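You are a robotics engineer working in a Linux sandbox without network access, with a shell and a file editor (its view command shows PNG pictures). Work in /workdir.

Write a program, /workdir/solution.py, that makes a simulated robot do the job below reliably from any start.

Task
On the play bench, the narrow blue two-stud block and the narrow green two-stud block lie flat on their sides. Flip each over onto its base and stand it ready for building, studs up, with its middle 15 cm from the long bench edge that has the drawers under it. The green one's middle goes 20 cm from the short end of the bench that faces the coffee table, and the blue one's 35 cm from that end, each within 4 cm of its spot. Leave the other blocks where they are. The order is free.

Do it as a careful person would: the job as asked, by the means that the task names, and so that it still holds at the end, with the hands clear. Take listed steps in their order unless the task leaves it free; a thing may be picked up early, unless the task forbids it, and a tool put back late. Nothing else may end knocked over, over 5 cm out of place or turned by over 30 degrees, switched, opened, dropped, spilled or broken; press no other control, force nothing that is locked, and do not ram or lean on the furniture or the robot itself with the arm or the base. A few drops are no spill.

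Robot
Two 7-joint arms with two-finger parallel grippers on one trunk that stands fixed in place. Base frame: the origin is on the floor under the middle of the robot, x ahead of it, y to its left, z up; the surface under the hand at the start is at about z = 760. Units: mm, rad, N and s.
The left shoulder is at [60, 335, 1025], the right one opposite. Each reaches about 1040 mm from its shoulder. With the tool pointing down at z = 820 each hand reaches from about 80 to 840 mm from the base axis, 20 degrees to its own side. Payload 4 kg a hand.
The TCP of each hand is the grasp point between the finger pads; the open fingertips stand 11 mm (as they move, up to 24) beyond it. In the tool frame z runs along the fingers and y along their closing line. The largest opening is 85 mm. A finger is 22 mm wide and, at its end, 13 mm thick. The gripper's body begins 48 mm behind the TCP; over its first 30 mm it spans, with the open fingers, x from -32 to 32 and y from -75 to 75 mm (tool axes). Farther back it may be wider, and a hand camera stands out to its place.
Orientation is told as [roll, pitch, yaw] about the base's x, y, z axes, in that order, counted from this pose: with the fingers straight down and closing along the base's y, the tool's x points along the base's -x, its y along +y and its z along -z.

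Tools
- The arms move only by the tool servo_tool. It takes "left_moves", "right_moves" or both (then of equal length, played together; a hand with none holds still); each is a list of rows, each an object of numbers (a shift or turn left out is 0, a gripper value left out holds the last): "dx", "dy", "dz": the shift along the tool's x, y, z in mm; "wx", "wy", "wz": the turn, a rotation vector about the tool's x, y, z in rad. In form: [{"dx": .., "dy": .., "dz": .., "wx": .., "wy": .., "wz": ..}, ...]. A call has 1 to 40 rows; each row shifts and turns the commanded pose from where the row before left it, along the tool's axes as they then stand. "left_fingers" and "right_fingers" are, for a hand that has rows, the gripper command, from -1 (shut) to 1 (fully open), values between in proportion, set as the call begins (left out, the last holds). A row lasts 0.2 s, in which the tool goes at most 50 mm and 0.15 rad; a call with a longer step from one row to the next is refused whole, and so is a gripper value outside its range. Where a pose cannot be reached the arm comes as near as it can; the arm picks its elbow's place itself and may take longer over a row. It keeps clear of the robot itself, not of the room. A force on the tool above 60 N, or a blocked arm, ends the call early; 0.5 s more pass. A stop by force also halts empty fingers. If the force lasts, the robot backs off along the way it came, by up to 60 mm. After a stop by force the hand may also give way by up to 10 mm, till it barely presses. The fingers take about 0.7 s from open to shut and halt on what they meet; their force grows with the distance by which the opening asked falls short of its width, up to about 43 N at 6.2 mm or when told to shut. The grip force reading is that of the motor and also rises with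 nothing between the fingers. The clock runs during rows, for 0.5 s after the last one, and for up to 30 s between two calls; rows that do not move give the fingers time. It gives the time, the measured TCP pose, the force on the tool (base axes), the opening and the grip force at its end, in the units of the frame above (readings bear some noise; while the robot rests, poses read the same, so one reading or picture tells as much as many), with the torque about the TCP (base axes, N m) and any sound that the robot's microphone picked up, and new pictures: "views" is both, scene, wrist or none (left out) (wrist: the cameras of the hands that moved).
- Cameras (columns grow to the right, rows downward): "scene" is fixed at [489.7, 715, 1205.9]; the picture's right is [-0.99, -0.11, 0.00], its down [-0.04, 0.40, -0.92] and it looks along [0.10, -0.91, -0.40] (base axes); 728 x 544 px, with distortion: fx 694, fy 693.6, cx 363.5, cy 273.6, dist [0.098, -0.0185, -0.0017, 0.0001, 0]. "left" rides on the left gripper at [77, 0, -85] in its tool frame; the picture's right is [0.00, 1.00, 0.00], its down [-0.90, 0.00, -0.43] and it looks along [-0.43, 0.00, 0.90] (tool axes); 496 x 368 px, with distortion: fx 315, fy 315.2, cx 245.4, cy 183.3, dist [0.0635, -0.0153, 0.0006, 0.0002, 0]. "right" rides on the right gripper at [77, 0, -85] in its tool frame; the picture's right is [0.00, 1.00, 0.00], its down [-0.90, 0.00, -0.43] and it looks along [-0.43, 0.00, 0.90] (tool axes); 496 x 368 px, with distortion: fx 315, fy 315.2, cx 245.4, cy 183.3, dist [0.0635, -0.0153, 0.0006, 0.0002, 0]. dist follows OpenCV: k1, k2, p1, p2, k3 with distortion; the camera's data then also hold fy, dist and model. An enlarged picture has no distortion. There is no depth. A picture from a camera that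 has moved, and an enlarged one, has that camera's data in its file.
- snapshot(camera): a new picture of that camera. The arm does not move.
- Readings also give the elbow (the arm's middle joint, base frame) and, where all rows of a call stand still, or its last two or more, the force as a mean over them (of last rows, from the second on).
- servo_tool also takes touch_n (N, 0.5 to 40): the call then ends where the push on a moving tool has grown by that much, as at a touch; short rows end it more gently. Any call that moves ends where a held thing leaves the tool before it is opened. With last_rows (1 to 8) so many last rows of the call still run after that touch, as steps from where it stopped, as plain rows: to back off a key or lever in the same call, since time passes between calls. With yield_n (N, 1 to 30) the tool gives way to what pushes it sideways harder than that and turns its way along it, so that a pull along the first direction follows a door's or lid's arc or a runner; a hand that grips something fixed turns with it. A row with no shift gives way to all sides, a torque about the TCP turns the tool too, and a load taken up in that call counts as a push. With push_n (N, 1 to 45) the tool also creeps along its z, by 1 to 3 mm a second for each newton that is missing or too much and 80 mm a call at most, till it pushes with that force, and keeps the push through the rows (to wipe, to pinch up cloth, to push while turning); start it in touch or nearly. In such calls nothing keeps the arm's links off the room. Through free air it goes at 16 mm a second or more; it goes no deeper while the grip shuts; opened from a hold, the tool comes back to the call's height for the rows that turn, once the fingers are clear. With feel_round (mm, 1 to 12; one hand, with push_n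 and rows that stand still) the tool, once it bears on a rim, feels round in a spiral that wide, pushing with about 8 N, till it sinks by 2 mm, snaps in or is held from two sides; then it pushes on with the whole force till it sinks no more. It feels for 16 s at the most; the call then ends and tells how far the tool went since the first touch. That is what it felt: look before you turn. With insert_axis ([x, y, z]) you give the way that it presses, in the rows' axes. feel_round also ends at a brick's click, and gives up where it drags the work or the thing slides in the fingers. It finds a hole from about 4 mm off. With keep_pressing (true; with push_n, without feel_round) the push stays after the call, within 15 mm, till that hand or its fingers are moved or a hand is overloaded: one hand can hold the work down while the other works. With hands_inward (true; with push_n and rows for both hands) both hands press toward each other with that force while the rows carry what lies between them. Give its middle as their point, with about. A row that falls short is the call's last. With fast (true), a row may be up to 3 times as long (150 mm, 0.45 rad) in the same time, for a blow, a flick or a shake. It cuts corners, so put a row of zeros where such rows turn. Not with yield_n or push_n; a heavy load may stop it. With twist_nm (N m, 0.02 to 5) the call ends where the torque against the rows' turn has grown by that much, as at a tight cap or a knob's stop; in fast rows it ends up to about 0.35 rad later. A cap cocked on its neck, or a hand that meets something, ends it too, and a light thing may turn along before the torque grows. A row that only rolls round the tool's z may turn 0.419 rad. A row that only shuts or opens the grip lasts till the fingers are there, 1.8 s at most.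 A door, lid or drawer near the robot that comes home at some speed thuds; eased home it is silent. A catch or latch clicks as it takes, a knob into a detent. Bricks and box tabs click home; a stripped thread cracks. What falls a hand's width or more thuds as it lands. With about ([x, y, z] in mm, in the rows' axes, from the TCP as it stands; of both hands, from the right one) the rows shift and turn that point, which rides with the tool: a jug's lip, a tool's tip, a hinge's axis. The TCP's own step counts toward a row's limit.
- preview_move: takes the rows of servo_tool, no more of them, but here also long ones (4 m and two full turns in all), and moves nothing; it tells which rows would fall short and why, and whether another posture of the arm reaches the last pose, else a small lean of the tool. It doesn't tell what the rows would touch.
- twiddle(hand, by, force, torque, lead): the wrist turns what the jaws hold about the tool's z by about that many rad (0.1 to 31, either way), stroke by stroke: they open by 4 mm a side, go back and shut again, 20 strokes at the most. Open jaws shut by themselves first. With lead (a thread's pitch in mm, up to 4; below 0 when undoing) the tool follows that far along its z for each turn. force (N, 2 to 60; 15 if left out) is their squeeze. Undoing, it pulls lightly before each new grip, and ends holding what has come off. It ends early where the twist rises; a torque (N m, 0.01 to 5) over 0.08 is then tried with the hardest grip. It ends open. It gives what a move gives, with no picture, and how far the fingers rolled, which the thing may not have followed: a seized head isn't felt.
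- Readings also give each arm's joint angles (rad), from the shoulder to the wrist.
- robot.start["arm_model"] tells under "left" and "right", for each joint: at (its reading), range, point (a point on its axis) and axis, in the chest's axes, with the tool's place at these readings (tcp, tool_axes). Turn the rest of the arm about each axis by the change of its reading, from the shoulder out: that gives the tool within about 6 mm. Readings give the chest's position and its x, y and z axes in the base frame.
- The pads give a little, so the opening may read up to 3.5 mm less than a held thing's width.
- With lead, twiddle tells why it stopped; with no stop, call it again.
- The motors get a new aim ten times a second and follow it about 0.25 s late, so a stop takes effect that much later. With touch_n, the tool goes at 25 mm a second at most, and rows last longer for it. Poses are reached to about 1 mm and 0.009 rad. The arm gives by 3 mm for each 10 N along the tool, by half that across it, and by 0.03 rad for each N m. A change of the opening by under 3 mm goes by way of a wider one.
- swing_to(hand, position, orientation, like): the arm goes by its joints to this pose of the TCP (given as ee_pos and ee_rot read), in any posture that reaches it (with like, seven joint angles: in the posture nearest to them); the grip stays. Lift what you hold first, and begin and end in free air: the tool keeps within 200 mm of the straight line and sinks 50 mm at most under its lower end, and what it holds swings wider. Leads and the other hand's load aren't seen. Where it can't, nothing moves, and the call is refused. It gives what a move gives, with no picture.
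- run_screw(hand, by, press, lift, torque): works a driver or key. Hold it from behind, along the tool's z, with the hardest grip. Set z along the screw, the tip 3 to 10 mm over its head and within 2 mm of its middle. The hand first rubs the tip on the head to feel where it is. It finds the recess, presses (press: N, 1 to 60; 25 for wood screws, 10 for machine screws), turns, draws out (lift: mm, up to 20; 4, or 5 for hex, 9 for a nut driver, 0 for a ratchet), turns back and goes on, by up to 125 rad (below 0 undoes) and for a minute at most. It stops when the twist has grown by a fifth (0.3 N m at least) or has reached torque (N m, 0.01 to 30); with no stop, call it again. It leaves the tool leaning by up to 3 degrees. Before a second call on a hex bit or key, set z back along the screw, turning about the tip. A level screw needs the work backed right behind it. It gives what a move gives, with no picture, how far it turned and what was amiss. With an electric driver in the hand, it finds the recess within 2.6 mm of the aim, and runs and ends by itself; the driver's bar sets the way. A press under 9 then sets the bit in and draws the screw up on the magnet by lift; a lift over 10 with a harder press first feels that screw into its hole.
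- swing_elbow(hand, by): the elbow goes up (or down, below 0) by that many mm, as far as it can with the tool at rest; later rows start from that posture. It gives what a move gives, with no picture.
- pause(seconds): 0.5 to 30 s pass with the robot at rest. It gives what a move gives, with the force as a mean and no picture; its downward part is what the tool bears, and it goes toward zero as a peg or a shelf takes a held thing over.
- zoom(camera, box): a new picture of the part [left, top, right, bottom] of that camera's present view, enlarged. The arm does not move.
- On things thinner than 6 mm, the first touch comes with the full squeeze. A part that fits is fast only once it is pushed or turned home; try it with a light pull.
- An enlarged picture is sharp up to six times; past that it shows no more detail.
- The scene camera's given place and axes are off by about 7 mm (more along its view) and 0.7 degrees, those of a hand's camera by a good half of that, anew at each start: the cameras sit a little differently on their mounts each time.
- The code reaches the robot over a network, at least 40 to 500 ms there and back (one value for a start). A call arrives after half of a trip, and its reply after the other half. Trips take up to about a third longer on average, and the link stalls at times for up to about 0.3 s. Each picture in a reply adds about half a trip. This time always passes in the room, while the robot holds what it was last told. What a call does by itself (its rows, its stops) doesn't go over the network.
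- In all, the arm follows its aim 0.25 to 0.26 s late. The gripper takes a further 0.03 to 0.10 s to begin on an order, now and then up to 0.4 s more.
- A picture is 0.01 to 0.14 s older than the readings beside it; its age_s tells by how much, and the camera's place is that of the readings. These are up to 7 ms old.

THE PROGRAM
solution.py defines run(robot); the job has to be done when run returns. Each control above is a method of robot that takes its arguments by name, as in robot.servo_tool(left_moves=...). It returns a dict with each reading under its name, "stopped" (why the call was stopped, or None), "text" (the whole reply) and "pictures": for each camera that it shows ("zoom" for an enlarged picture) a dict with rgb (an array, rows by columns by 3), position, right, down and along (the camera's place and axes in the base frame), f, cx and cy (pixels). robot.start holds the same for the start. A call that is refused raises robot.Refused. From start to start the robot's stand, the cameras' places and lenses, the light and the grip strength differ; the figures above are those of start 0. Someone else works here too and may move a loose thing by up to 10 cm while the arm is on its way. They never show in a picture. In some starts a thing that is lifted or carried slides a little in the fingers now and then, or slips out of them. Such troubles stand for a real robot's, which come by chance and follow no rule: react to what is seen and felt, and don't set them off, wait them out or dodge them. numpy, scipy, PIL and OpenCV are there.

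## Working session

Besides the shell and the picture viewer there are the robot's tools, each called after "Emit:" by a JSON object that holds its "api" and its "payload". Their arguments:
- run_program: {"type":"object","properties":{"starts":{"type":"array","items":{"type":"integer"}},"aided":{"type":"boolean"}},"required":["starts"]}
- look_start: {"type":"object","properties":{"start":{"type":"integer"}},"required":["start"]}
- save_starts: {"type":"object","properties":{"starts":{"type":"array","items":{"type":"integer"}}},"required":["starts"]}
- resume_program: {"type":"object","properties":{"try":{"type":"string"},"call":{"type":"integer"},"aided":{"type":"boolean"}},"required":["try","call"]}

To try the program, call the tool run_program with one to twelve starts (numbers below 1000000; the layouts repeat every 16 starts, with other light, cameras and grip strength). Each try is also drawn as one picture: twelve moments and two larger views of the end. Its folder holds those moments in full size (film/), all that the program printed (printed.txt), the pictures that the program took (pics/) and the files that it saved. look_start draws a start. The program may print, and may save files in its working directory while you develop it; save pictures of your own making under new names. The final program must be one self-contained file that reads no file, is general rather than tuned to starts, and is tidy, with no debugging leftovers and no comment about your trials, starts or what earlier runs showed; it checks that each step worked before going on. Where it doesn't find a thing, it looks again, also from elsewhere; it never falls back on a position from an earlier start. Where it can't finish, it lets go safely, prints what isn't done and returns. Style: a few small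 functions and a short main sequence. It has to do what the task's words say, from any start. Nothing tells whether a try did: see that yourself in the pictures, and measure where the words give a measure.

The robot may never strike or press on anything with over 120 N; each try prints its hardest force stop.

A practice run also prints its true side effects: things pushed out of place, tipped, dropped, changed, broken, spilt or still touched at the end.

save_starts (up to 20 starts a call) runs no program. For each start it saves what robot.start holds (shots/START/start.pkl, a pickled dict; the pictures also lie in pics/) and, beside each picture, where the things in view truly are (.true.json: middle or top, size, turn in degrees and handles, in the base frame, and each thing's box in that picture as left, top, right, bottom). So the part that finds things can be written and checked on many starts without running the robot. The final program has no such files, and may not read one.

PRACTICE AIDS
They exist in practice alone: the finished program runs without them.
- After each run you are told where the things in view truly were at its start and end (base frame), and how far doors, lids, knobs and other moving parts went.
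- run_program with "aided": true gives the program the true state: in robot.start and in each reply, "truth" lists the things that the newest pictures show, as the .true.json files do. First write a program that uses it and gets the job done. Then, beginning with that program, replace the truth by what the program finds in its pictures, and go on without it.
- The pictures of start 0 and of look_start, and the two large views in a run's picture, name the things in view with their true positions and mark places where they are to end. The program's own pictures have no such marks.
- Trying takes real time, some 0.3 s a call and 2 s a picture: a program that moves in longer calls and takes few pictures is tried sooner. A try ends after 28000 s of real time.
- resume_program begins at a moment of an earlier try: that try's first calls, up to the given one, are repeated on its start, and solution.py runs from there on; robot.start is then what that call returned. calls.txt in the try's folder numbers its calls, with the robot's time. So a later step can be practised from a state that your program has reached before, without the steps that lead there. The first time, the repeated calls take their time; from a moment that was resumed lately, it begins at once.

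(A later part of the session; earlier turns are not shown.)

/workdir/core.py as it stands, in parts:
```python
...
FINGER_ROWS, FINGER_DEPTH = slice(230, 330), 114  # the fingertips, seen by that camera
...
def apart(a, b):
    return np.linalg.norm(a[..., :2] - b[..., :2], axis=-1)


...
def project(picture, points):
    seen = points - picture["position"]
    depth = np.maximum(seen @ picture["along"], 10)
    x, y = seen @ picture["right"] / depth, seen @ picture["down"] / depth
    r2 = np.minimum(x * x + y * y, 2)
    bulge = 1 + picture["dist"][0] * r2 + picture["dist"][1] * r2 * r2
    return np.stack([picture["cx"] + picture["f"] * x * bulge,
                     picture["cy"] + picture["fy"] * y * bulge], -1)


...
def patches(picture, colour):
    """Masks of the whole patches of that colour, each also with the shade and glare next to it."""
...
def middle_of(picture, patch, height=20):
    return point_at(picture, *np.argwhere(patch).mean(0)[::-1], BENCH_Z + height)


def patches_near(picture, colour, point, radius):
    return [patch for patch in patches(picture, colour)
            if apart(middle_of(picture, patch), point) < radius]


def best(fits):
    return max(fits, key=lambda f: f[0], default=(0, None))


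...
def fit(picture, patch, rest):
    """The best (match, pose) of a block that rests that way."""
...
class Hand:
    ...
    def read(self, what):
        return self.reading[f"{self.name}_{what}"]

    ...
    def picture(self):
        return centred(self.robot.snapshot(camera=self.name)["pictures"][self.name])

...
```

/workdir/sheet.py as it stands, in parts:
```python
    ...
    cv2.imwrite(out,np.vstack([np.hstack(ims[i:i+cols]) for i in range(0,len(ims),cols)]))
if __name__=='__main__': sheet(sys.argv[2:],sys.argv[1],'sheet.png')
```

```bash
cd /workdir && cat > t9.py <<'E'
import pickle,cv2,numpy as np
from core import *
ims=[]
for run,col,zz,tl in (('008_start20','blue',789,0),('011_start14','blue',789,180),('010_start5','blue',789,180),('010_start5','green',789,0),('008_start17','green',776,90),('011_start20','blue',776,90)):
    D=pickle.load(open(f'runs/{run}/data.pkl','rb')); C=[]
    for p,t,a in D:
        if len(t)<2 or not 950<a[2]<1000: continue
        c,yaw,tilt=t[col=='green']; c=np.array(c)
        if abs(c[2]-zz)<2 and abs(tilt-tl)<5 and 100<apart(c,p['position'])<180:
            ps=patches_near(p,col,c,60)
            if ps: C.append((best(fit(p,q,{0:'base',180:'studs',90:'side'}[tl]) for q in ps)[0],p,ps,c))
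        if len(C)>3: break
    s,p,ps,c=min(C,key=lambda x:x[0]); print(run,s)
    big=cv2.resize((255*(np.ascontiguousarray(p['rgb'][...,::-1])/255)**0.7).astype(np.uint8),None,fx=3,fy=3,interpolation=cv2.INTER_NEAREST)
    for q in ps: cv2.drawContours(big,cv2.findContours(cv2.resize(q,None,fx=3,fy=3,interpolation=cv2.INTER_NEAREST),0,1)[0],-1,(0,0,255),1)
    u=project(p,c)*3; ims.append(cv2.getRectSubPix(big,(380,320),(int(u[0]),int(u[1]))))
cv2.imwrite('sheet.png',np.vstack([np.hstack(ims[:3]),np.hstack(ims[3:])]))
E
python t9.py
```

```text
008_start20 0.9029515938606848
011_start14 0.9699372925119882
010_start5 0.97422581265628
010_start5 0.9143843498273878
008_start17 0.8777819690682761
011_start20 0.8635216462822752
```

View /workdir/sheet.png

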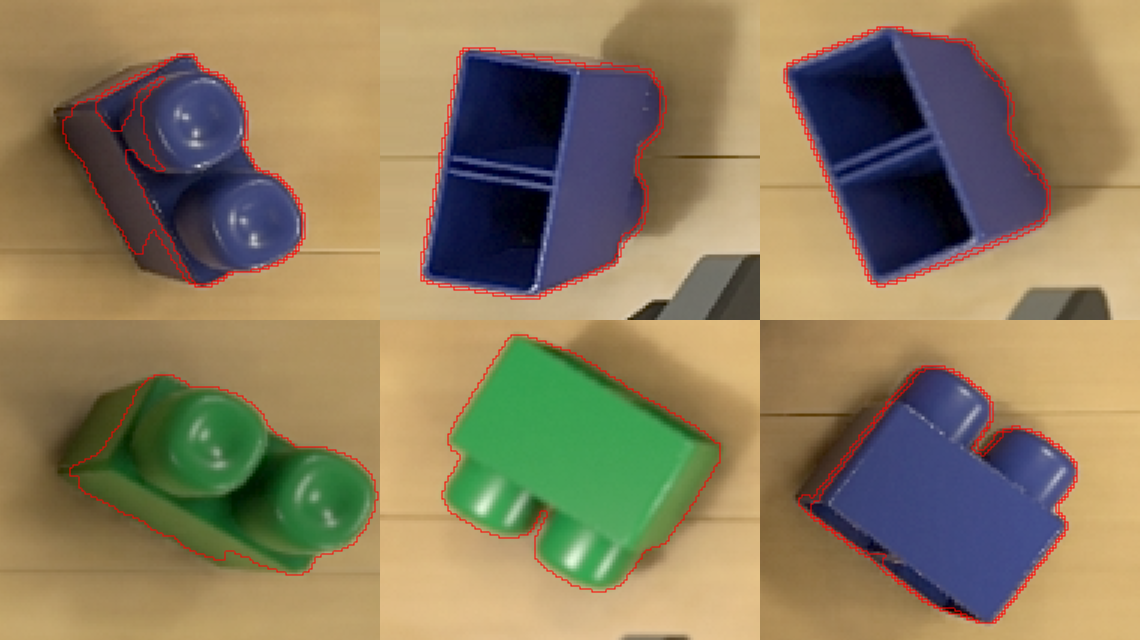

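```bash
cd /workdir && cat > t10.py <<'E'
import pickle,glob,numpy as np,cv2,sys,os
from core import *
from multiprocessing import Pool
if not os.path.exists('slant.pkl'):
    S=[]
    for f in sorted(glob.glob('runs/*/data.pkl')):
        seen=set()
        for p,t,a in pickle.load(open(f,'rb')):
            if len(t)<2 or not 950<a[2]<1000: continue
            for col,(c,yaw,tilt) in zip(('blue','green'),t):
                c=np.array(c); key=(col,yaw//15,tilt)
                if c[2]>785 and (tilt<5 or tilt>175) and 100<apart(c,p['position'])<165 and abs(c[0]-p['position'][0])<30 and key not in seen:
                    seen.add(key); S.append((f.split('/')[1],col,c,tilt,p))
    pickle.dump(S,open('slant.pkl','wb'))
S=pickle.load(open('slant.pkl','rb'))
def masks(p,col):
    red,green,blue=cv2.split(cv2.GaussianBlur(p["rgb"].astype(np.float32),(0,0),0.8))
    own,other=(blue,green) if col=='blue' else (green,blue)
    c=own>1.15*np.maximum(red,other)+4
    r=(own+5)/(red+5); r/=np.median(r[:230])
    D=lambda m:cv2.dilate(m.astype(np.uint8),None)
    return c,[D(c),D(c|(red<blue+12)),(r>1.12).astype(np.uint8),(r>1.25).astype(np.uint8),(r>1.4).astype(np.uint8)]
def one(x):
    n,col,c,tilt,p=x; cm,M=masks(p,col); out=[]
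    for m in M:
        ps=[cv2.drawContours(np.zeros_like(m),[k],0,1,-1) for k in cv2.findContours(m,0,2)[0] if cv2.contourArea(k)>500]
        ps=[q for q in ps if q[1:-1,1:-1].sum()==q.sum() and cm[q>0].mean()>.25 and apart(middle_of(p,q),c)<50]
        v=[best(fit(p,q,r) for q in ps)[0] for r in ('base','studs')]
        out.append(v if tilt<5 else v[::-1])
    return out
R=np.array(Pool(2).map(one,S)); np.save('R.npy',R)
up=np.array([s[3]<5 for s in S]); bl=np.array([s[1]=='blue' for s in S]); print(up.sum(),(~up).sum())
for use in ([0],[1],[2],[3],[4],[0,1],[0,1,2],[0,1,3],[0,3],[1,3],[0,2],[0,1,4]):
    b=R[:,use].max(1); m=b[:,0]-b[:,1]
    print(use,*[f"| {nm} score {np.percentile(b[k,0],[0,5,50]).round(2)} margin {np.percentile(m[k],[0,5,50]).round(3)}" for nm,k in (('blue',up&bl),('green',up&~bl),('down',~up))])
E
time python t10.py
```

```text
103 19
[0] | blue score [0.62 0.64 0.75] margin [-0.015  0.006  0.032] | green score [0.93 0.95 0.96] margin [0.025 0.033 0.054] | down score [0.26 0.52 0.78] margin [-0.039 -0.023  0.031]
[1] | blue score [0.9  0.93 0.95] margin [0.014 0.035 0.05 ] | green score [0.93 0.95 0.96] margin [0.025 0.033 0.054] | down score [0.   0.76 0.96] margin [-0.014 -0.005  0.052]
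[2] | blue score [0.   0.95 0.96] margin [0.    0.035 0.042] | green score [0.96 0.97 0.97] margin [0.032 0.038 0.059] | down score [0.   0.   0.95] margin [0.    0.    0.049]
[3] | blue score [0.94 0.95 0.96] margin [0.031 0.036 0.046] | green score [0.96 0.97 0.97] margin [0.037 0.041 0.061] | down score [0.   0.   0.97] margin [0.    0.    0.055]
[4] | blue score [0.93 0.95 0.96] margin [0.033 0.037 0.05 ] | green score [0.94 0.95 0.97] margin [0.033 0.049 0.06 ] | down score [0.   0.84 0.96] margin [0.    0.027 0.056]
[0, 1] | blue score [0.9  0.93 0.95] margin [0.014 0.035 0.05 ] | green score [0.93 0.95 0.96] margin [0.025 0.033 0.054] | down score [0.26 0.79 0.96] margin [-0.014 -0.013  0.052]
[0, 1, 2] | blue score [0.93 0.95 0.96] margin [0.03  0.035 0.042] | green score [0.96 0.97 0.97] margin [0.033 0.038 0.059] | down score [0.26 0.88 0.97] margin [-0.013  0.03   0.057]
[0, 1, 3] | blue score [0.94 0.95 0.96] margin [0.031 0.036 0.047] | green score [0.96 0.97 0.97] margin [0.035 0.04  0.061] | down score [0.26 0.89 0.97] margin [-0.013  0.036  0.058]
[0, 3] | blue score [0.94 0.95 0.96] margin [0.031 0.036 0.046] | green score [0.96 0.97 0.97] margin [0.035 0.04  0.061] | down score [0.26 0.88 0.97] margin [-0.013  0.036  0.058]
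[1, 3] | blue score [0.94 0.95 0.96] margin [0.031 0.036 0.047] | green score [0.96 0.97 0.97] margin [0.035 0.04  0.061] | down score [0.   0.86 0.97] margin [0.    0.037 0.058]
[0, 2] | blue score [0.84 0.95 0.96] margin [0.032 0.035 0.043] | green score [0.96 0.97 0.97] margin [0.033 0.038 0.059] | down score [0.26 0.85 0.97] margin [-0.013  0.027  0.057]
[0, 1, 4] | blue score [0.94 0.95 0.96] margin [0.034 0.038 0.05 ] | green score [0.94 0.96 0.97] margin [0.033 0.04  0.058] | down score [0.26 0.87 0.97] margin [-0.013  0.029  0.055]
real	2m8.286s
user	3m53.481s
sys	0m1.203s
```

```bash
cd /workdir && cat -n core.py
```

```text
     1	"""Stand the green and the blue two-stud block, studs up, on their spots on the play bench.
     2	
     3	A pose is [x, y, z, yaw, tilt, spin]: a place in mm and ZYZ Euler angles. A block's z axis runs
     4	toward its studs and a hand's from the fingers to the wrist; a hand closes along its y axis.
     5	"""
     6	from itertools import product
     7	
     8	import cv2
     9	import numpy as np
    10	from scipy.optimize import minimize
    11	from scipy.spatial.transform import Rotation
    12	
    13	QUARTER = np.pi / 2
    14	BENCH_Z = 760.0
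    15	SPOTS = {"green": (150, 200), "blue": (150, 350)}  # from the drawer edge, from the short end
    16	SPOT_TOLERANCE = 20
    17	MOVES_PER_BLOCK = 12
    18	
    19	# The ways a block can rest: height of its middle, tilt, spin.
    20	RESTS = {"base": (29, 0, 0), "side": (16.5, QUARTER, 0),
    21	         "end": (33, QUARTER, QUARTER), "studs": (29, np.pi, 0)}
    22	BODY = np.array(list(product((-16.5, 16.5), (-33, 33), (-29, 9))))
    23	STUD = np.array([[r * np.cos(a), r * np.sin(a), z] for r, z in ((15, 9), (15, 26.5), (13, 29))
    24	                 for a in np.radians(range(0, 360, 30))])
    25	BLOCK_PARTS = (BODY, STUD + [0, 16.5, 0], STUD - [0, 16.5, 0])
    26	BLOCK = np.vstack(BLOCK_PARTS)
    27	GOOD_MATCH, FAIR_MATCH = 0.86, 0.72
    28	
    29	TOOL_AXES = np.diag([-1.0, 1.0, -1.0])
    30	CAMERA, CAMERA_ALONG = np.array([-77, 0, 85]), np.array([0.43, 0, -0.9])
    31	FINGER_ROWS, FINGER_DEPTH = slice(230, 330), 114  # the fingertips, seen by that camera
    32	WRIST = np.array([0, 0, 310])
    33	HAND_OUTLINE = np.array([[x, side * y, z] for side in (-1, 0, 1) for x, y, z in (
    34	    (0, 56, -15), (0, 75, 25), (-32, 75, 60), (32, 75, 60), (55, 20, 82), (-90, 20, 81),
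    35	    (40, 40, 140), (-80, 45, 140))])
    36	ELBOW_UP = [0, 0.2, 0, 1.6, 0, 0.9, 0]
    37	REACH = 730  # shoulder to wrist
    38	EXTRA_MOVE = 5  # the cost of setting a block down on the way
    39	LOOK_DOWN = 0.44  # the tilt at which a hand's camera looks straight down
    40	FLIP_TILT = np.radians(50)  # a flip begins with the hand leaning this far toward the studs
    41	LEANS = (-0.7, -0.35, 0, 0.35, 0.7)
    42	TRAVEL_Z = BENCH_Z + 120
    43	APPROACH, LIFT = 80, 25
    44	OPEN, SQUEEZE = 85, 3.5
    45	
    46	
    47	# ---------------------------------------------------------------- geometry
    48	
    49	def axes(pose):
    50	    return Rotation.from_euler("ZYZ", pose[3:]).as_matrix()
    51	
    52	
    53	def place(pose, points):
    54	    return pose[:3] + points @ axes(pose).T
    55	
    56	
    57	def within(pose, points):
    58	    return (points - pose[:3]) @ axes(pose)
    59	
    60	
    61	def backed(pose, distance):
    62	    return np.array([*place(pose, np.array([0, 0, distance])), *pose[3:]])
    63	
    64	
    65	def raised(pose, z):
    66	    return np.array([*pose[:2], max(pose[2], z), *pose[3:]])
    67	
    68	
    69	def apart(a, b):
    70	    return np.linalg.norm(a[..., :2] - b[..., :2], axis=-1)
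    71	
    72	
    73	def alike(a, b):
    74	    return apart(a, b) < 20 and np.abs(a - b)[3:].max() < 0.2
    75	
    76	
    77	def hand_for(hand, block, target):
    78	    """The pose to which a hand goes when its block goes to the target."""
    79	    return np.array([*place(target, within(block, hand[:3])), *(hand + target - block)[3:]])
    80	
    81	
    82	def lean_and_roll(pose):
    83	    """A pose in terms that, changed evenly, roll the hand while its wrist takes a short way."""
    84	    yaw, tilt, spin = pose[3:]
    85	    return np.array([*pose[:3], -tilt * np.sin(yaw), tilt * np.cos(yaw), yaw + spin])
    86	
    87	
    88	def tool_axes(state):
    89	    lean, roll = Rotation.from_rotvec([[*state[3:5], 0], [0, 0, state[5]]]).as_matrix()
    90	    return lean @ roll @ TOOL_AXES
    91	
    92	
    93	# ---------------------------------------------------------------- seeing
    94	
    95	def project(picture, points):
    96	    seen = points - picture["position"]
    97	    depth = np.maximum(seen @ picture["along"], 10)
    98	    x, y = seen @ picture["right"] / depth, seen @ picture["down"] / depth
    99	    r2 = np.minimum(x * x + y * y, 2)
   100	    bulge = 1 + picture["dist"][0] * r2 + picture["dist"][1] * r2 * r2
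   101	    return np.stack([picture["cx"] + picture["f"] * x * bulge,
   102	                     picture["cy"] + picture["fy"] * y * bulge], -1)
   103	
   104	
   105	def point_at(picture, u, v, z):
   106	    ray = picture["along"] + ((u - picture["cx"]) * picture["right"]
   107	                              + (v - picture["cy"]) * picture["down"]) / picture["f"]
   108	    return picture["position"] + ray * (z - picture["position"][2]) / ray[2]
   109	
   110	
   111	def brightness(picture):
   112	    return np.log(cv2.GaussianBlur(picture["rgb"][..., 1].astype(np.float32), (0, 0), 1) + 10)
   113	
   114	
   115	def centred(picture):
   116	    """Correct a hand camera's place sideways, by the line about which the open fingers mirror."""
   117	    edges = np.clip(cv2.Sobel(brightness(picture), -1, 1, 0), -1, 1)[FINGER_ROWS]
   118	    likeness = cv2.matchTemplate(-edges[:, :-281:-1], edges[:, 80:200], cv2.TM_CCOEFF_NORMED)
   119	    line = (edges.shape[1] - 1 + 80 - likeness.argmax()) / 2
   120	    shift = (picture["cx"] - line) * FINGER_DEPTH / picture["f"]
   121	    return {**picture, "position": picture["position"] + shift * picture["right"]}
   122	
   123	
   124	def find_bench(picture):
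   125	    """The pose of the bench's near right corner (x inward, y along the drawer edge), or None."""
   126	    shade = brightness(picture)
   127	    middle = np.array([*picture["position"][:2], BENCH_Z])
   128	    outward, lengthwise = np.arange(0, 320, 2), np.arange(-60, 160, 3)
   129	
   130	    def edge(inward, along):
   131	        grid = middle - outward[:, None, None] * inward + lengthwise[:, None] * along
   132	        samples = cv2.remap(shade, project(picture, grid).astype(np.float32), None,
   133	                            cv2.INTER_LINEAR, borderMode=cv2.BORDER_REPLICATE)
   134	        drop = np.clip(samples[:-2] - samples[2:], 0, 0.4).mean(1)
   135	        return drop.max(), outward[drop.argmax() + 1]
   136	
   137	    def corner(yaw):
   138	        x, y, _ = axes([0, 0, 0, yaw, 0, 0]).T
   139	        (front, depth), (end, width) = edge(x, y), edge(y, x)
   140	        return front * end, min(front, end), np.array([*(middle - depth * x - width * y), yaw, 0, 0])
   141	
   142	    _, weakest, pose = max(map(corner, np.radians(np.arange(-15, 15.1, 0.5))), key=lambda c: c[0])
   143	    return pose if weakest > 0.2 else None
   144	
   145	
   146	def patches(picture, colour):
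   147	    """Masks of the whole patches of that colour, each also with the shade and glare next to it."""
   148	    red, green, blue = cv2.split(cv2.GaussianBlur(picture["rgb"].astype(np.float32), (0, 0), 0.8))
   149	    own, other = (blue, green) if colour == "blue" else (green, blue)
   150	    coloured = own > 1.15 * np.maximum(red, other) + 4
   151	    for mask in (coloured, coloured | (red < blue + 12)):
   152	        mask = cv2.dilate(mask.astype(np.uint8), None)
   153	        for contour in cv2.findContours(mask, cv2.RETR_EXTERNAL, cv2.CHAIN_APPROX_SIMPLE)[0]:
   154	            if cv2.contourArea(contour) > 500:
   155	                patch = cv2.drawContours(np.zeros_like(mask), [contour], 0, 1, cv2.FILLED)
   156	                if patch[1:-1, 1:-1].sum() == patch.sum() and coloured[patch > 0].mean() > 0.25:
   157	                    yield patch
   158	
   159	
   160	def middle_of(picture, patch, height=20):
   161	    return point_at(picture, *np.argwhere(patch).mean(0)[::-1], BENCH_Z + height)
   162	
   163	
   164	def patches_near(picture, colour, point, radius):
   165	    return [patch for patch in patches(picture, colour)
   166	            if apart(middle_of(picture, patch), point) < radius]
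   167	
   168	
   169	def best(fits):
   170	    return max(fits, key=lambda f: f[0], default=(0, None))
   171	
   172	
   173	def match(picture, patch, block):
   174	    """How well a block in that pose covers the patch, from 0 to 1."""
   175	    drawn = np.zeros_like(patch)
   176	    for part in BLOCK_PARTS:
   177	        pixels = np.round(16 * project(picture, place(block, part))).astype(np.int32)
   178	        cv2.fillConvexPoly(drawn, cv2.convexHull(pixels), 1, shift=4)
   179	    return np.count_nonzero(drawn & patch) / np.count_nonzero(drawn | patch)
   180	
   181	
   182	def refine(picture, patch, block):
   183	    """The best (match, pose) that sliding and turning the block on the bench gives.
   184	
   185	    The camera may shift along its view, where its place is least certain.
   186	    """
   187	    steps = np.diag([6, 6, 0, 0.15, 0, 0])[[0, 1, 3]]
   188	
   189	    def mismatch(v):
   190	        position = picture["position"] + np.clip(8 * v[3], -20, 20) * picture["along"]
   191	        return -match({**picture, "position": position}, patch, block + v[:3] @ steps)
   192	
   193	    found = minimize(mismatch, np.zeros(4), method="Nelder-Mead",
   194	                     options={"xatol": 0.03, "fatol": 1e-3, "initial_simplex": np.eye(5, 4)})
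   195	    return -found.fun, block + found.x[:3] @ steps
   196	
   197	
   198	def fit(picture, patch, rest):
   199	    """The best (match, pose) of a block that rests that way."""
   200	    height, tilt, spin = RESTS[rest]
   201	    middle = middle_of(picture, patch, height)
   202	    guesses = [backed(np.array([*middle, yaw, tilt, spin]), 5 * np.sin(tilt))
   203	               for yaw in np.radians(range(0, 360, 20))]
   204	    guesses.sort(key=lambda guess: -match(picture, patch, guess))
   205	    return best(refine(picture, patch, guess) for guess in guesses[:3])
   206	
   207	
   208	def find_block(picture, colour, bench):
   209	    """The pose of the thing on the bench that looks most like the block, or None."""
   210	    score, block = best(fit(picture, patch, rest) for patch in patches(picture, colour)
   211	                        if within(bench, middle_of(picture, patch))[:2].min() > 0 for rest in RESTS)
   212	    return block if score > GOOD_MATCH else None
   213	
   214	
   215	# ---------------------------------------------------------------- moving
   216	
   217	class Hand:
   218	    def __init__(self, robot, name):
   219	        model = robot.start["arm_model"][name]
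   220	        self.robot, self.name, self.reading = robot, name, robot.start
   221	        self.shoulder = np.add(model["point"][1], robot.start["chest position"])
   222	        self.roll_sense = np.sign(np.dot(model["axis"][6], model["tool_axes"][2]))
   223	        self.side = np.sign(self.shoulder[1])
   224	        self.home = np.array([540, 350 * self.side, BENCH_Z + 320, np.pi, LOOK_DOWN, 0])
   225	        self.aim, self.opening = self.pose(), OPEN
   226	
   227	    def read(self, what):
   228	        return self.reading[f"{self.name}_{what}"]
   229	
   230	    def pose(self):
   231	        """The measured pose; yaw plus spin runs from 0 to 2 pi over the range of the wrist."""
   232	        yaw, tilt, spin = Rotation.from_euler("xyz", np.add(self.read("ee_rot"), 1e-5)).as_euler("ZYZ")
   233	        joints = self.read("joint angles")
   234	        roll = np.pi - self.roll_sense * (joints[4] + joints[6])
   235	        spin += 2 * np.pi * np.round((roll - yaw - spin) / (2 * np.pi))
   236	        return np.array([*self.read("ee_pos"), yaw, tilt, spin])
   237	
   238	    def rows(self, path, step, turn):
   239	        last, rows = lean_and_roll(self.aim), []
   240	        for goal in map(lean_and_roll, path):
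   241	            way = goal - last
   242	            count = max(np.linalg.norm(way[:3]) / step, (np.hypot(*way[3:5]) + abs(way[5])) / turn, 1)
   243	            for state in np.linspace(last, goal, int(np.ceil(count)) + 1)[1:]:
   244	                row = [*(state - last)[:3] @ tool_axes(last),
   245	                       *Rotation.from_matrix(tool_axes(last).T @ tool_axes(state)).as_rotvec()]
   246	                rows.append(dict(zip(("dx", "dy", "dz", "wx", "wy", "wz"), map(float, row))))
   247	                last = state
   248	        return rows
   249	
   250	    def reaches(self, path):
   251	        try:
   252	            reply = self.robot.preview_move(**{f"{self.name}_moves": self.rows(path, 150, 0.4)})
   253	        except self.robot.Refused:
   254	            return False
   255	        return "short" not in reply["text"]
   256	
   257	    def move(self, path, step=40, **options):
   258	        """Go through the poses; tell whether the hand arrived without a stop."""
   259	        rows = self.rows(path, step, 0.145) + [{"dx": 0.0}]
   260	        for first in range(0, len(rows), 40):
   261	            self.reading = self.robot.servo_tool(
   262	                **{f"{self.name}_moves": rows[first:first + 40]}, **options)
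   263	            if self.reading["stopped"]:
   264	                break
   265	        miss = np.abs(lean_and_roll(self.pose()) - lean_and_roll(path[-1]))
   266	        arrived = not self.reading["stopped"] and miss[:3].max() < 7 and miss[3:].max() < 0.04
   267	        self.aim = path[-1] if arrived else self.pose()
   268	        return arrived
   269	
   270	    def way_to(self, pose):
   271	        return [raised(self.aim, TRAVEL_Z), raised(pose, TRAVEL_Z), pose]
   272	
   273	    def park(self):
   274	        """Go home, high above the bench, and take the usual posture there."""
   275	        if np.array_equal(self.aim, self.home):
   276	            return
   277	        if self.aim[2] < BENCH_Z + 200:
   278	            self.move(self.way_to(self.home))
   279	        try:
   280	            self.reading = self.robot.swing_to(hand=self.name, position=self.home[:3].tolist(),
   281	                                               orientation=[0, LOOK_DOWN, np.pi], like=ELBOW_UP)
   282	            self.aim = self.pose() if self.reading["stopped"] else self.home
   283	        except self.robot.Refused:
   284	            self.move(self.way_to(self.home))
   285	
   286	    def grip(self, opening):
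   287	        self.opening = opening
   288	        self.reading = self.robot.servo_tool(
   289	            **{f"{self.name}_moves": [{"dx": 0.0}], f"{self.name}_fingers": 2 * opening / OPEN - 1})
   290	
   291	    def holds(self):
   292	        return 1 < self.read("finger_gap") - self.opening < SQUEEZE + 3
   293	
   294	    def picture(self):
   295	        return centred(self.robot.snapshot(camera=self.name)["pictures"][self.name])
   296	
   297	    def look_down(self, x, y, height):
   298	        """A picture from straight above a place on the bench."""
   299	        pose = np.array([x, y, BENCH_Z, np.pi, LOOK_DOWN, 0])
   300	        pose[:3] = place(pose, -CAMERA - height * CAMERA_ALONG)
   301	        if not self.move(self.way_to(pose)):
   302	            self.park()
   303	            self.move(self.way_to(pose))
   304	        return self.picture()
   305	
   306	
   307	# ---------------------------------------------------------------- planning
   308	
   309	def resting(point, yaw, tilt, spin):
   310	    block = np.array([*point[:3], yaw, tilt, spin])
   311	    block[2] += BENCH_Z - place(block, BLOCK)[:, 2].min()
   312	    return block
   313	
   314	
   315	def both_ways(block):
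   316	    """The two poses that tell the same block: it is the same after half a turn about its studs."""
   317	    return [np.array([*block[:3], yaw % (2 * np.pi), tilt, block[5]])
   318	            for yaw, tilt in ((block[3], block[4]), (block[3] + np.pi, -block[4]))]
   319	
   320	
   321	def grasp_on(block, target, tilt, across=0):
   322	    """A hand pose on the block that keeps the fingertips off the bench in both rests."""
   323	    offset = np.array([0, 0, 0 if across else -10.0])
   324	    for pose in (block, target):
   325	        height = 32 if block[5] else 30 if pose[4] == 0 else 26
   326	        offset = offset + axes(pose)[2] * max(0, BENCH_Z + height - place(pose, offset)[2])
   327	    return np.array([*place(block, offset), (block[3] + across) % (2 * np.pi), tilt, 0])
   328	
   329	
   330	def awkwardness(hand, pose, obstacles):
   331	    """Grows with the arm's stretch, the wrist's twist and the hand's nearness to obstacles."""
   332	    stretch = np.array([np.linalg.norm(place(p, WRIST) - hand.shoulder)
   333	                        for p in (pose, raised(backed(pose, APPROACH), TRAVEL_Z))])
   334	    if stretch.max() >= REACH:
   335	        return np.inf
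   336	    points = place(pose, HAND_OUTLINE)
   337	    gap = apart(points[points[:, 2] < BENCH_Z + 100, None], obstacles).min(initial=np.inf)
   338	    return (np.mean(((stretch - 500) / 200) ** 2) + 60 / (REACH - stretch.max())
   339	            + (pose[3] - np.pi) ** 2 / 4 + (50 / (gap + 1)) ** 3)
   340	
   341	
   342	def still_to_do(hands, target, obstacles):
   343	    """The cost of the flips that a block needs after it has been set down like that."""
   344	    if target[4] == 0:
   345	        return 0
   346	    block = max(both_ways(target), key=lambda way: way[4])
   347	    next_grasp = grasp_on(block, block, FLIP_TILT)
   348	    return (EXTRA_MOVE * (block[4] / QUARTER) ** 2
   349	            + min(awkwardness(hand, next_grasp, obstacles) for hand in hands))
   350	
   351	
   352	def plans(hands, block, spot, stopovers, obstacles):
   353	    """Each (cost, hand, block, grasp, target) that flips the block by a quarter turn or moves it.
   354	
   355	    A block that ends upright goes to its spot, any other to a stopover.
   356	    """
   357	    for start, (flip, across) in product(both_ways(block), ((QUARTER, 0), (0, 0), (0, QUARTER))):
   358	        if flip and start[4] <= 0:
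   359	            continue
   360	        tilt = start[4] - flip
   361	        grasps = [grasp_on(start, resting(spot, 0, tilt, start[5]), lean, across)
   362	                  for lean in ([FLIP_TILT] if flip else LEANS)]
   363	        picks = [(awkwardness(hand, grasp, obstacles) + 2 * across, hand, grasp)
   364	                 for hand, grasp in product(hands, grasps)]
   365	        for point, yaw in product(stopovers if tilt else [spot], np.radians(range(0, 361, 30))):
   366	            turn = yaw - grasps[0][3]
   367	            target = resting(point, start[3] + turn, tilt, start[5])
   368	            rest = apart(start, target) / 200 + abs(turn) / 3 + still_to_do(hands, target, obstacles)
   369	            for cost, hand, grasp in picks:
   370	                if cost + rest < np.inf:
   371	                    cost += rest + awkwardness(hand, hand_for(grasp, start, target), obstacles)
   372	                    yield cost, hand, start, grasp, target
   373	
   374	
   375	def carry_path(grasp, put):
   376	    return [raised(grasp, grasp[2] + LIFT), raised(put, put[2] + LIFT)]
   377	
   378	
   379	def can_follow(hand, block, grasp, target):
   380	    put = hand_for(grasp, block, target)
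   381	    return hand.reaches(hand.way_to(backed(grasp, APPROACH)) + [grasp] + carry_path(grasp, put)
   382	                        + [put, raised(backed(put, APPROACH), TRAVEL_Z)])
   383	
   384	
   385	# ---------------------------------------------------------------- handling
   386	
   387	def pick(hand, colour, block, grasp):
   388	    """Look once more from close by, go in by touch and grip. Gives the block's pose, or None."""
   389	    if not hand.move(hand.way_to(backed(grasp, APPROACH))):
   390	        return None
   391	    picture = hand.picture()
   392	    score, seen = best(refine(picture, patch, block)
   393	                       for patch in patches_near(picture, colour, block, 50))
   394	    if score < FAIR_MATCH or abs(seen[3] - block[3]) > 0.3:
   395	        return None
   396	    grasp = hand_for(grasp, block, seen)
   397	    if hand.move([backed(grasp, APPROACH - 20), grasp], step=5, touch_n=5):
   398	        hand.grip(np.ptp(within(grasp, place(seen, BLOCK))[:, 1]) - SQUEEZE)
   399	        if hand.holds():
   400	            return seen
   401	    return None
   402	
   403	
   404	def put_down(hand, block, target):
   405	    """Carry the block low over the bench and, unless it has slipped out, lower it till it stands."""
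   406	    hand.move(carry_path(hand.aim, hand_for(hand.aim, block, target)), step=25)
   407	    if hand.holds():
   408	        hand.move([np.array([*hand.aim[:2], BENCH_Z + 15, *hand.aim[3:]])], step=2.5, touch_n=3)
   409	
   410	
   411	def let_go(hand):
   412	    hand.grip(OPEN)
   413	    hand.move([backed(hand.aim, APPROACH)], step=20)
   414	
   415	
   416	# ---------------------------------------------------------------- the job
   417	
   418	class Job:
   419	    def __init__(self, robot):
   420	        self.hands = [Hand(robot, "right"), Hand(robot, "left")]
   421	        self.bench, self.blocks = None, {}
   422	        self.moves, self.failed_grasps = [], []
   423	
   424	    def use(self, hand):
   425	        """Get the other hand out of the way."""
   426	        for other in self.hands:
   427	            if other is not hand:
   428	                other.park()
   429	        return hand
   430	
   431	    def survey(self, wanted):
   432	        """Look down from one place after another till the bench and the wanted blocks are found."""
   433	        for x, y in ((620, -230), (620, 230), (680, -150), (680, 150), (570, -300)):
   434	            if all(colour in self.blocks for colour in wanted):
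   435	                return
   436	            picture = self.use(self.hands[y > 0]).look_down(x, y, 470)
   437	            if self.bench is None:
   438	                self.bench = find_bench(picture)
   439	            if self.bench is not None:
   440	                for colour in set(wanted) - set(self.blocks):
   441	                    block = find_block(picture, colour, self.bench)
   442	                    if block is not None:
   443	                        self.blocks[colour] = block
   444	
   445	    def inspect(self, colour, near, side):
   446	        """The block's pose from a slanted and an overhead look near a place, or None."""
   447	        hand = self.use(min(self.hands, key=lambda hand: apart(hand.shoulder, near)))
   448	        scores = np.zeros(len(RESTS))
   449	        for aside in (140 * side * hand.side, 0):
   450	            picture = hand.look_down(near[0], near[1] + aside, 330)
   451	            found = patches_near(picture, colour, near, 200)
   452	            if found:
   453	                fits = [best(fit(picture, patch, rest) for patch in found) for rest in RESTS]
   454	                scores += [score / 2 for score, _ in fits]
   455	                near = fits[scores.argmax()][1]
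   456	        return near if scores.max() > GOOD_MATCH else None
   457	
   458	    def locate(self, colour):
   459	        for side in (1, 1, -1, -1):
   460	            self.survey([colour])
   461	            if colour not in self.blocks:
   462	                break
   463	            block = self.inspect(colour, self.blocks.pop(colour), side)
   464	            if block is not None:
   465	                self.blocks[colour] = block
   466	                return block
   467	        return None
   468	
   469	    def plan(self, colour, spot):
   470	        """The easiest (hand, block, grasp, target) that an arm can follow, or None."""
   471	        block = self.blocks[colour]
   472	        obstacles = np.array([point for other, pose in self.blocks.items() if other != colour
   473	                              for point in place(pose, BLOCK)]).reshape(-1, 3)
   474	        along = max(within(self.bench, block[:3])[1], 120)
   475	        stopovers = [place(self.bench, np.array([depth, along + shift, 0]))
   476	                     for depth in (130, 180) for shift in (0, 100, 200)]
   477	        options = sorted(plans(self.hands, block, spot, stopovers, obstacles), key=lambda plan:
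   478	                         plan[0] + EXTRA_MOVE * sum(alike(plan[3], g) for g in self.failed_grasps))
   479	        for cost, hand, *plan in options[:40]:
   480	            if cost < np.inf and can_follow(self.use(hand), *plan):
   481	                return hand, *plan
   482	        return None
   483	
   484	    def stand(self, colour):
   485	        """Work on a block till it is seen upright on its spot. Gives what is amiss, or None."""
   486	        spot = place(self.bench, np.array([*SPOTS[colour], 0]))
   487	        while (block := self.locate(colour)) is not None:
   488	            if block[4] == 0 and apart(block, spot) < SPOT_TOLERANCE:
   489	                return None
   490	            plan = self.plan(colour, spot) if self.moves.count(colour) < MOVES_PER_BLOCK else None
   491	            if plan is None:
   492	                return "could not be brought upright onto its spot"
   493	            self.moves.append(colour)
   494	            hand, block, grasp, target = plan
   495	            held = pick(hand, colour, block, grasp)
   496	            if held is None:
   497	                self.failed_grasps.append(grasp)
   498	            else:
   499	                put_down(hand, held, target)
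   500	                self.blocks[colour] = resting(hand.aim, *target[3:])
   501	            let_go(hand)
   502	        return "was not found on the bench"
   503	
   504	
   505	def run(robot):
   506	    job = Job(robot)
   507	    job.survey(SPOTS)
   508	    amiss = dict.fromkeys(SPOTS, "was not moved, since the bench's corner was not found")
   509	    while job.bench is not None:
   510	        moves_before = len(job.moves)
   511	        amiss = {colour: job.stand(colour) for colour in SPOTS}
   512	        if len(job.moves) == moves_before:  # a whole round of checks called for no move
   513	            break
   514	    for hand in job.hands:
   515	        hand.park()
   516	    for colour, trouble in amiss.items():
   517	        print(f"Not done: the {colour} block {trouble}." if trouble
   518	              else f"The {colour} block stands on its spot.")
```

```bash
cd /workdir && cat dev.py && cat stress.py && ls runs | tail -20
```

```text
# ======== development wrapper
np.set_printoptions(precision=1, suppress=True, linewidth=200)
LOG = []; DATA = []
def _f(p):
    return None if p is None else '[%.0f %.0f %.0f|%.0f %.0f %.0f]' % (*p[:3], *np.degrees(p[3:]))
def _truth(r):
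    return [(t['centre'], t['yaw'], t['tilt']) for t in r.get('truth', []) if t['name'] == 'two-stud block']
def _log(*a):
    LOG.append(' '.join(str(x) for x in a))
def _state(self):
    r = self.reading
    return f"t={r['time_s']} gap {self.read('finger_gap')} j {np.array(self.read('joint angles'))} elb {self.read('elbow')[2]:.0f} " + str({k: v for k, v in r.items() if 'sound' in k or 'heard' in k} or '') + (r['stopped'] or '')[:110]
_move = Hand.move
def move(self, path, step=40, **o):
    ok = _move(self, path, step, **o)
    _log('  move', self.name, _f(path[-1]), 'miss', (lean_and_roll(self.pose()) - lean_and_roll(path[-1])) * [1, 1, 1, 57, 57, 57], ok, _state(self))
    if step == 25 and 'truth' in self.reading: _log('  HELD', _f(self.pose()), _truth(self.robot.snapshot(camera=self.name)))
    return ok
Hand.move = move
_park = Hand.park
def park(self):
    r = self.reading; _park(self)
    if r is not self.reading: _log('  park', self.name, (lean_and_roll(self.pose()) - lean_and_roll(self.home)) * [1, 1, 1, 57, 57, 57], _state(self))
Hand.park = park
_grip = Hand.grip
def grip(self, f):
    _grip(self, f); _log('  grip', f, self.read('finger_force'), self.read('wrist_force'), 'z', self.read('ee_pos')[2], _state(self))
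Hand.grip = grip
def picture(self):
    r = self.robot.snapshot(camera=self.name); _log('  pic', _truth(r)); DATA.append((r['pictures'][self.name], _truth(r), self.aim)); c = centred(r['pictures'][self.name]); _log('    fit shift', round((c['position'] - r['pictures'][self.name]['position']) @ c['right'], 1)); return c
Hand.picture = picture
_reaches = Hand.reaches
def reaches(self, path):
    ok = _reaches(self, path)
    if not ok:
        try: why = self.robot.preview_move(**{f"{self.name}_moves": self.rows(path, 150, 0.4)})['text'][:170]
        except Exception as e: why = repr(e)
        _log('  unreachable', _f(path[3]), _f(path[-2]), why)
    return ok
Hand.reaches = reaches
_fit, _refine, _plan, _inspect, _bench = fit, refine, Job.plan, Job.inspect, find_bench
_depth = [0]
def fit(p, m, rest):
    _depth[0] += 1; s, b = _fit(p, m, rest); _depth[0] -= 1
    _log('    fit', rest, round(s, 3), _f(b)); return s, b
def refine(p, m, b, **k):
    s, o = _refine(p, m, b, **k)
    if not _depth[0]: _log('  REFINE', round(s, 3), _f(b), '->', _f(o))
    return s, o
def plan(self, *a):
    p = _plan(self, *a); _log('PLAN', p and (p[0].name, [_f(x) for x in p[1:]])); return p
Job.plan = plan
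def inspect(self, c, n, s):
    b = _inspect(self, c, n, s); _log('SEEN', c, _f(b)); return b
Job.inspect = inspect
def find_bench(p):
    b = _bench(p); _log('BENCH', _f(b)); return b
_run = run
def run(robot):
    try: _run(robot)
    finally:
        open('log.txt', 'w').write('\n'.join(LOG) + '\n')
        import pickle; pickle.dump([({k: v for k, v in p.items()}, t, a) for p, t, a in DATA], open('data.pkl', 'wb'))


# ======== stress set-up: first put the blocks in awkward places, then run the program
def shove(job, colour, make_target, flips):
    rng = job.rng
    for attempt in range(3):
        block = job.locate(colour)
        for _ in range(30):
            point, yaw = make_target(rng)
            options = []
            for hand in job.hands:
                for start in both_ways(block):
                    for st, dt, across, leans in flips(start):
                        for lean in leans:
                            for k in (-2, -1, 0, 1, 2):
                                sign = np.pi * (st[4] < 0)
                                target = resting(point, yaw + sign + 2 * np.pi * k, st[4] + dt, st[5])
                                grasp = grasp_on(st, target, lean, across)
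                                put = hand_for(grasp, st, target)
                                if 0 <= put[3] <= 2 * np.pi:
                                    options.append((sum(awkwardness(hand, p, np.zeros((0, 3))) for p in (grasp, put)), hand, st, grasp, target))
            options.sort(key=lambda o: o[0])
            good = next((o for o in options[:3] if o[0] < 12 and can_follow(job.use(o[1]), *o[2:])), None)
            if good: break
        else: return
        _, hand, st, grasp, target = good
        _log('SETUP', colour, _f(target))
        held = pick(hand, colour, st, grasp)
        if held is not None:
            put_down(hand, held, target); job.blocks[colour] = resting(hand.aim, *target[3:])
        let_go(hand)
        if held is not None: return
_run2 = _run
def _run(robot):
    job = Job(robot); job.survey(SPOTS)
    job.rng = rng = np.random.default_rng(int(abs(robot.start['left_ee_pos'][0] * 1000 + robot.start['right_ee_pos'][1] * 10)))
    at = lambda d, a: lambda rng: (place(job.bench, np.array([rng.uniform(*d), rng.uniform(*a), 0])), rng.uniform(0, 2 * np.pi))
    plain = lambda s: [(s, 0, 0, LEANS), (s, 0, QUARTER, LEANS)]
    mode = MODES[rng.integers(len(MODES))]
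    _log('SETUP MODE', mode)
    if mode == 'far':
        shove(job, 'green', at((290, 315), (60, 220)), plain); shove(job, 'blue', at((285, 315), (330, 530)), plain)
    if mode == 'edge':
        shove(job, 'green', at((50, 200), (40, 50)), plain); shove(job, 'blue', at((215, 230), (590, 660)), plain)
    if mode == 'close':
        shove(job, 'green', at((140, 160), (220, 240)), plain); shove(job, 'blue', at((110, 190), (325, 340)), plain)
    if mode == 'odd':
        shove(job, 'blue', at((120, 180), (330, 370)), lambda s: [(s, -QUARTER, 0, [FLIP_TILT])] if s[4] < 0 else [])
        job.stand('green')
        def to_end(s):
            s = np.array([*s[:3], (s[3] - QUARTER) % (2 * np.pi), 0, QUARTER])
            return [(s, QUARTER, 0, [FLIP_TILT - QUARTER]), (s, -QUARTER, 0, [FLIP_TILT])]
        shove(job, 'green', at((140, 160), (190, 210)), to_end)
    for h in job.hands: h.park()
    _log('SETUP DONE')
    class Proxy:
        start = {**robot.start, **robot.pause(seconds=0.5)}
        def __getattr__(self, n): return getattr(robot, n)
    _run2(Proxy())
009_start28
009_start29
009_start30
009_start31
009_start32
010_start3
010_start4
010_start5
011_start0
011_start10
011_start14
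011_start15
011_start16
011_start19
011_start20
011_start22
011_start3
011_start4
011_start5
011_start8
```

```bash
cd /workdir && python - <<'E'
s=open('core.py').read()
old=s[s.index('def patches(picture, colour):'):s.index('def middle_of')]
new='''def patches(picture, colour):
    """Masks of the whole patches of that colour, cut out in three ways to cope with shade and glare."""
    red, green, blue = cv2.split(cv2.GaussianBlur(picture["rgb"].astype(np.float32), (0, 0), 0.8))
    own, other = (blue, green) if colour == "blue" else (green, blue)
    coloured = own > 1.15 * np.maximum(red, other) + 4
    tint = (own + 5) / (red + 5)
    for mask in (cv2.dilate(np.uint8(coloured), None),
                 cv2.dilate(np.uint8(coloured | (red < blue + 12)), None),
                 np.uint8(tint > 1.25 * np.median(tint[:FINGER_ROWS.start]))):
        for contour in cv2.findContours(mask, cv2.RETR_EXTERNAL, cv2.CHAIN_APPROX_SIMPLE)[0]:
            if cv2.contourArea(contour) > 500:
                patch = cv2.drawContours(np.zeros_like(mask), [contour], 0, 1, cv2.FILLED)
                if patch[1:-1, 1:-1].sum() == patch.sum() and coloured[patch > 0].mean() > 0.25:
                    yield patch


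'''
open('core.py','w').write(s.replace(old,new))
E
awk 'length>100{print FILENAME": "FNR": "length}' core.py; python -m pyflakes core.py 2>&1 | head; cat core.py dev.py > solution.py; ls t*.py; cat sheet.py
```

```text
core.py: 140: 101
core.py: 147: 104
core.py: 234: 103
core.py: 244: 102
core.py: 370: 101
core.py: 407: 101
python3.13: No module named pyflakes
t1.py
t10.py
t2.py
t3.py
t4.py
t5.py
t6.py
t7.py
t8.py
t9.py
import sys,cv2,numpy as np
from core import patches
def sheet(files,col,out,cols=3,scale=0.85):
    ims=[]
    for f in files:
        im=cv2.imread(f)
        for p in patches({'rgb':im[...,::-1]},col):
            c,_=cv2.findContours(p,cv2.RETR_EXTERNAL,cv2.CHAIN_APPROX_NONE); cv2.drawContours(im,c,-1,(0,0,255),1)
        ims.append(cv2.resize(im,None,fx=scale,fy=scale,interpolation=cv2.INTER_AREA))
    while len(ims)%cols: ims.append(ims[0]*0)
    cv2.imwrite(out,np.vstack([np.hstack(ims[i:i+cols]) for i in range(0,len(ims),cols)]))
if __name__=='__main__': sheet(sys.argv[2:],sys.argv[1],'sheet.png')
```

Emit:
{"api": "run_program", "payload": {"starts": [1,4,12,17,2,6,7,9], "aided": true}}

```text
start 1: the program ran to its end; ended at 215 s after 81 calls; force stops 0; side effects: none; picture: runs/012_start1/film.png
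truly, at the start (base frame, mm): two-stud block middle [714.0, 160.0, 776.0], turned -90.0 degrees; two-stud block middle [776.0, -290.0, 776.0], turned -90.0 degrees
truly, at the end (base frame, mm): two-stud block middle [701.0, -48.0, 789.0], turned -120.0 degrees; two-stud block middle [700.0, -196.0, 789.0], turned 149.0 degrees; square block middle [882.0, 384.0, 789.0], turned -42.0 degrees
The green block stands on its spot.
The blue block stands on its spot.

start 4: the program ran to its end; ended at 169 s after 68 calls; force stops 0; side effects: none; picture: runs/012_start4/film.png
truly, at the start (base frame, mm): two-stud block middle [714.0, 160.0, 776.0], turned -90.0 degrees; two-stud block middle [776.0, -290.0, 776.0], turned -90.0 degrees
truly, at the end (base frame, mm): two-stud block middle [696.0, -53.0, 789.0], turned -120.0 degrees; two-stud block middle [698.0, -202.0, 789.0], turned 150.0 degrees; square block middle [882.0, 384.0, 789.0], turned -42.0 degrees
The green block stands on its spot.
The blue block stands on its spot.

start 12: the program ran to its end; ended at 197 s after 68 calls; force stops 0; side effects: none; picture: runs/012_start12/film.png
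truly, at the start (base frame, mm): two-stud block middle [714.0, 160.0, 776.0], turned -90.0 degrees; two-stud block middle [776.0, -290.0, 776.0], turned -90.0 degrees; eight-stud block middle [883.0, 260.0, 789.0], turned -47.0 degrees
truly, at the end (base frame, mm): two-stud block middle [701.0, -51.0, 789.0], turned -120.0 degrees; two-stud block middle [700.0, -201.0, 789.0], turned 150.0 degrees; square block middle [882.0, 384.0, 789.0], turned -42.0 degrees
The green block stands on its spot.
The blue block stands on its spot.

start 17: the program ran to its end; ended at 180 s after 68 calls; force stops 0; side effects: none; picture: runs/012_start17/film.png
truly, at the start (base frame, mm): two-stud block middle [714.0, 160.0, 776.0], turned -90.0 degrees; two-stud block middle [776.0, -290.0, 776.0], turned -90.0 degrees
truly, at the end (base frame, mm): two-stud block middle [704.0, -48.0, 789.0], turned -120.0 degrees; two-stud block middle [702.0, -201.0, 789.0], turned 151.0 degrees; square block middle [882.0, 384.0, 789.0], turned -42.0 degrees
The green block stands on its spot.
The blue block stands on its spot.

start 2: the program ran to its end; ended at 165 s after 68 calls; force stops 0; side effects: none; picture: runs/012_start2/film.png
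truly, at the start (base frame, mm): two-stud block middle [714.0, 210.0, 776.0], turned -90.0 degrees; two-stud block middle [776.0, -240.0, 776.0], turned -90.0 degrees
truly, at the end (base frame, mm): two-stud block middle [701.0, -1.0, 789.0], turned -150.0 degrees; two-stud block middle [703.0, -150.0, 789.0], turned 150.0 degrees; eight-stud block middle [883.0, 310.0, 789.0], turned -47.0 degrees
The green block stands on its spot.
The blue block stands on its spot.

start 6: the program ran to its end; ended at 237 s after 84 calls; force stops 0; side effects: none; picture: runs/012_start6/film.png
truly, at the start (base frame, mm): two-stud block middle [664.0, 210.0, 776.0], turned -90.0 degrees; two-stud block middle [726.0, -240.0, 776.0], turned -90.0 degrees; eight-stud block middle [833.0, 310.0, 789.0], turned -47.0 degrees; right bench drawer middle [723.0, 25.0, 632.0], slid to 0.0 (shut 0.0, open 360.0)
truly, at the end (base frame, mm): two-stud block middle [648.0, 1.0, 789.0], turned -179.0 degrees; two-stud block middle [649.0, -154.0, 789.0], turned -179.0 degrees; eight-stud block middle [833.0, 310.0, 789.0], turned -47.0 degrees; square block middle [832.0, 434.0, 789.0], turned -42.0 degrees
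truly, parts that move: right bench drawer slides from 0 (shut) to 360 (open) mm: 0 at the start, 0 to 0 on the way, 0 at the end
The green block stands on its spot.
The blue block stands on its spot.

start 7: the program ran to its end; ended at 182 s after 68 calls; force stops 0; side effects: none; picture: runs/012_start7/film.png
truly, at the start (base frame, mm): two-stud block middle [714.0, 160.0, 776.0], turned -90.0 degrees; two-stud block middle [776.0, -290.0, 776.0], turned -90.0 degrees; eight-stud block middle [883.0, 260.0, 789.0], turned -47.0 degrees
truly, at the end (base frame, mm): two-stud block middle [700.0, -47.0, 789.0], turned -120.0 degrees; two-stud block middle [701.0, -196.0, 789.0], turned 150.0 degrees; square block middle [882.0, 384.0, 789.0], turned -42.0 degrees
The green block stands on its spot.
The blue block stands on its spot.

start 9: the program ran to its end; ended at 182 s after 77 calls; force stops 0; side effects: none; picture: runs/012_start9/film.png
truly, at the start (base frame, mm): two-stud block middle [664.0, 210.0, 776.0], turned -90.0 degrees; two-stud block middle [726.0, -240.0, 776.0], turned -90.0 degrees; eight-stud block middle [833.0, 310.0, 789.0], turned -47.0 degrees
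truly, at the end (base frame, mm): two-stud block middle [646.0, -4.0, 789.0], turned -180.0 degrees; two-stud block middle [644.0, -151.0, 789.0], turned -177.0 degrees; eight-stud block middle [833.0, 310.0, 789.0], turned -47.0 degrees; square block middle [832.0, 434.0, 789.0], turned -42.0 degrees
truly, parts that move: right bench drawer slides from 0 (shut) to 360 (open) mm: 0 at the start, 0 to 0 on the way, 0 at the end; middle bench drawer slides from 0 (shut) to 360 (open) mm: 0 at the start, 0 to 0 on the way, 0 at the end
The green block stands on its spot.
The blue block stands on its spot.
```

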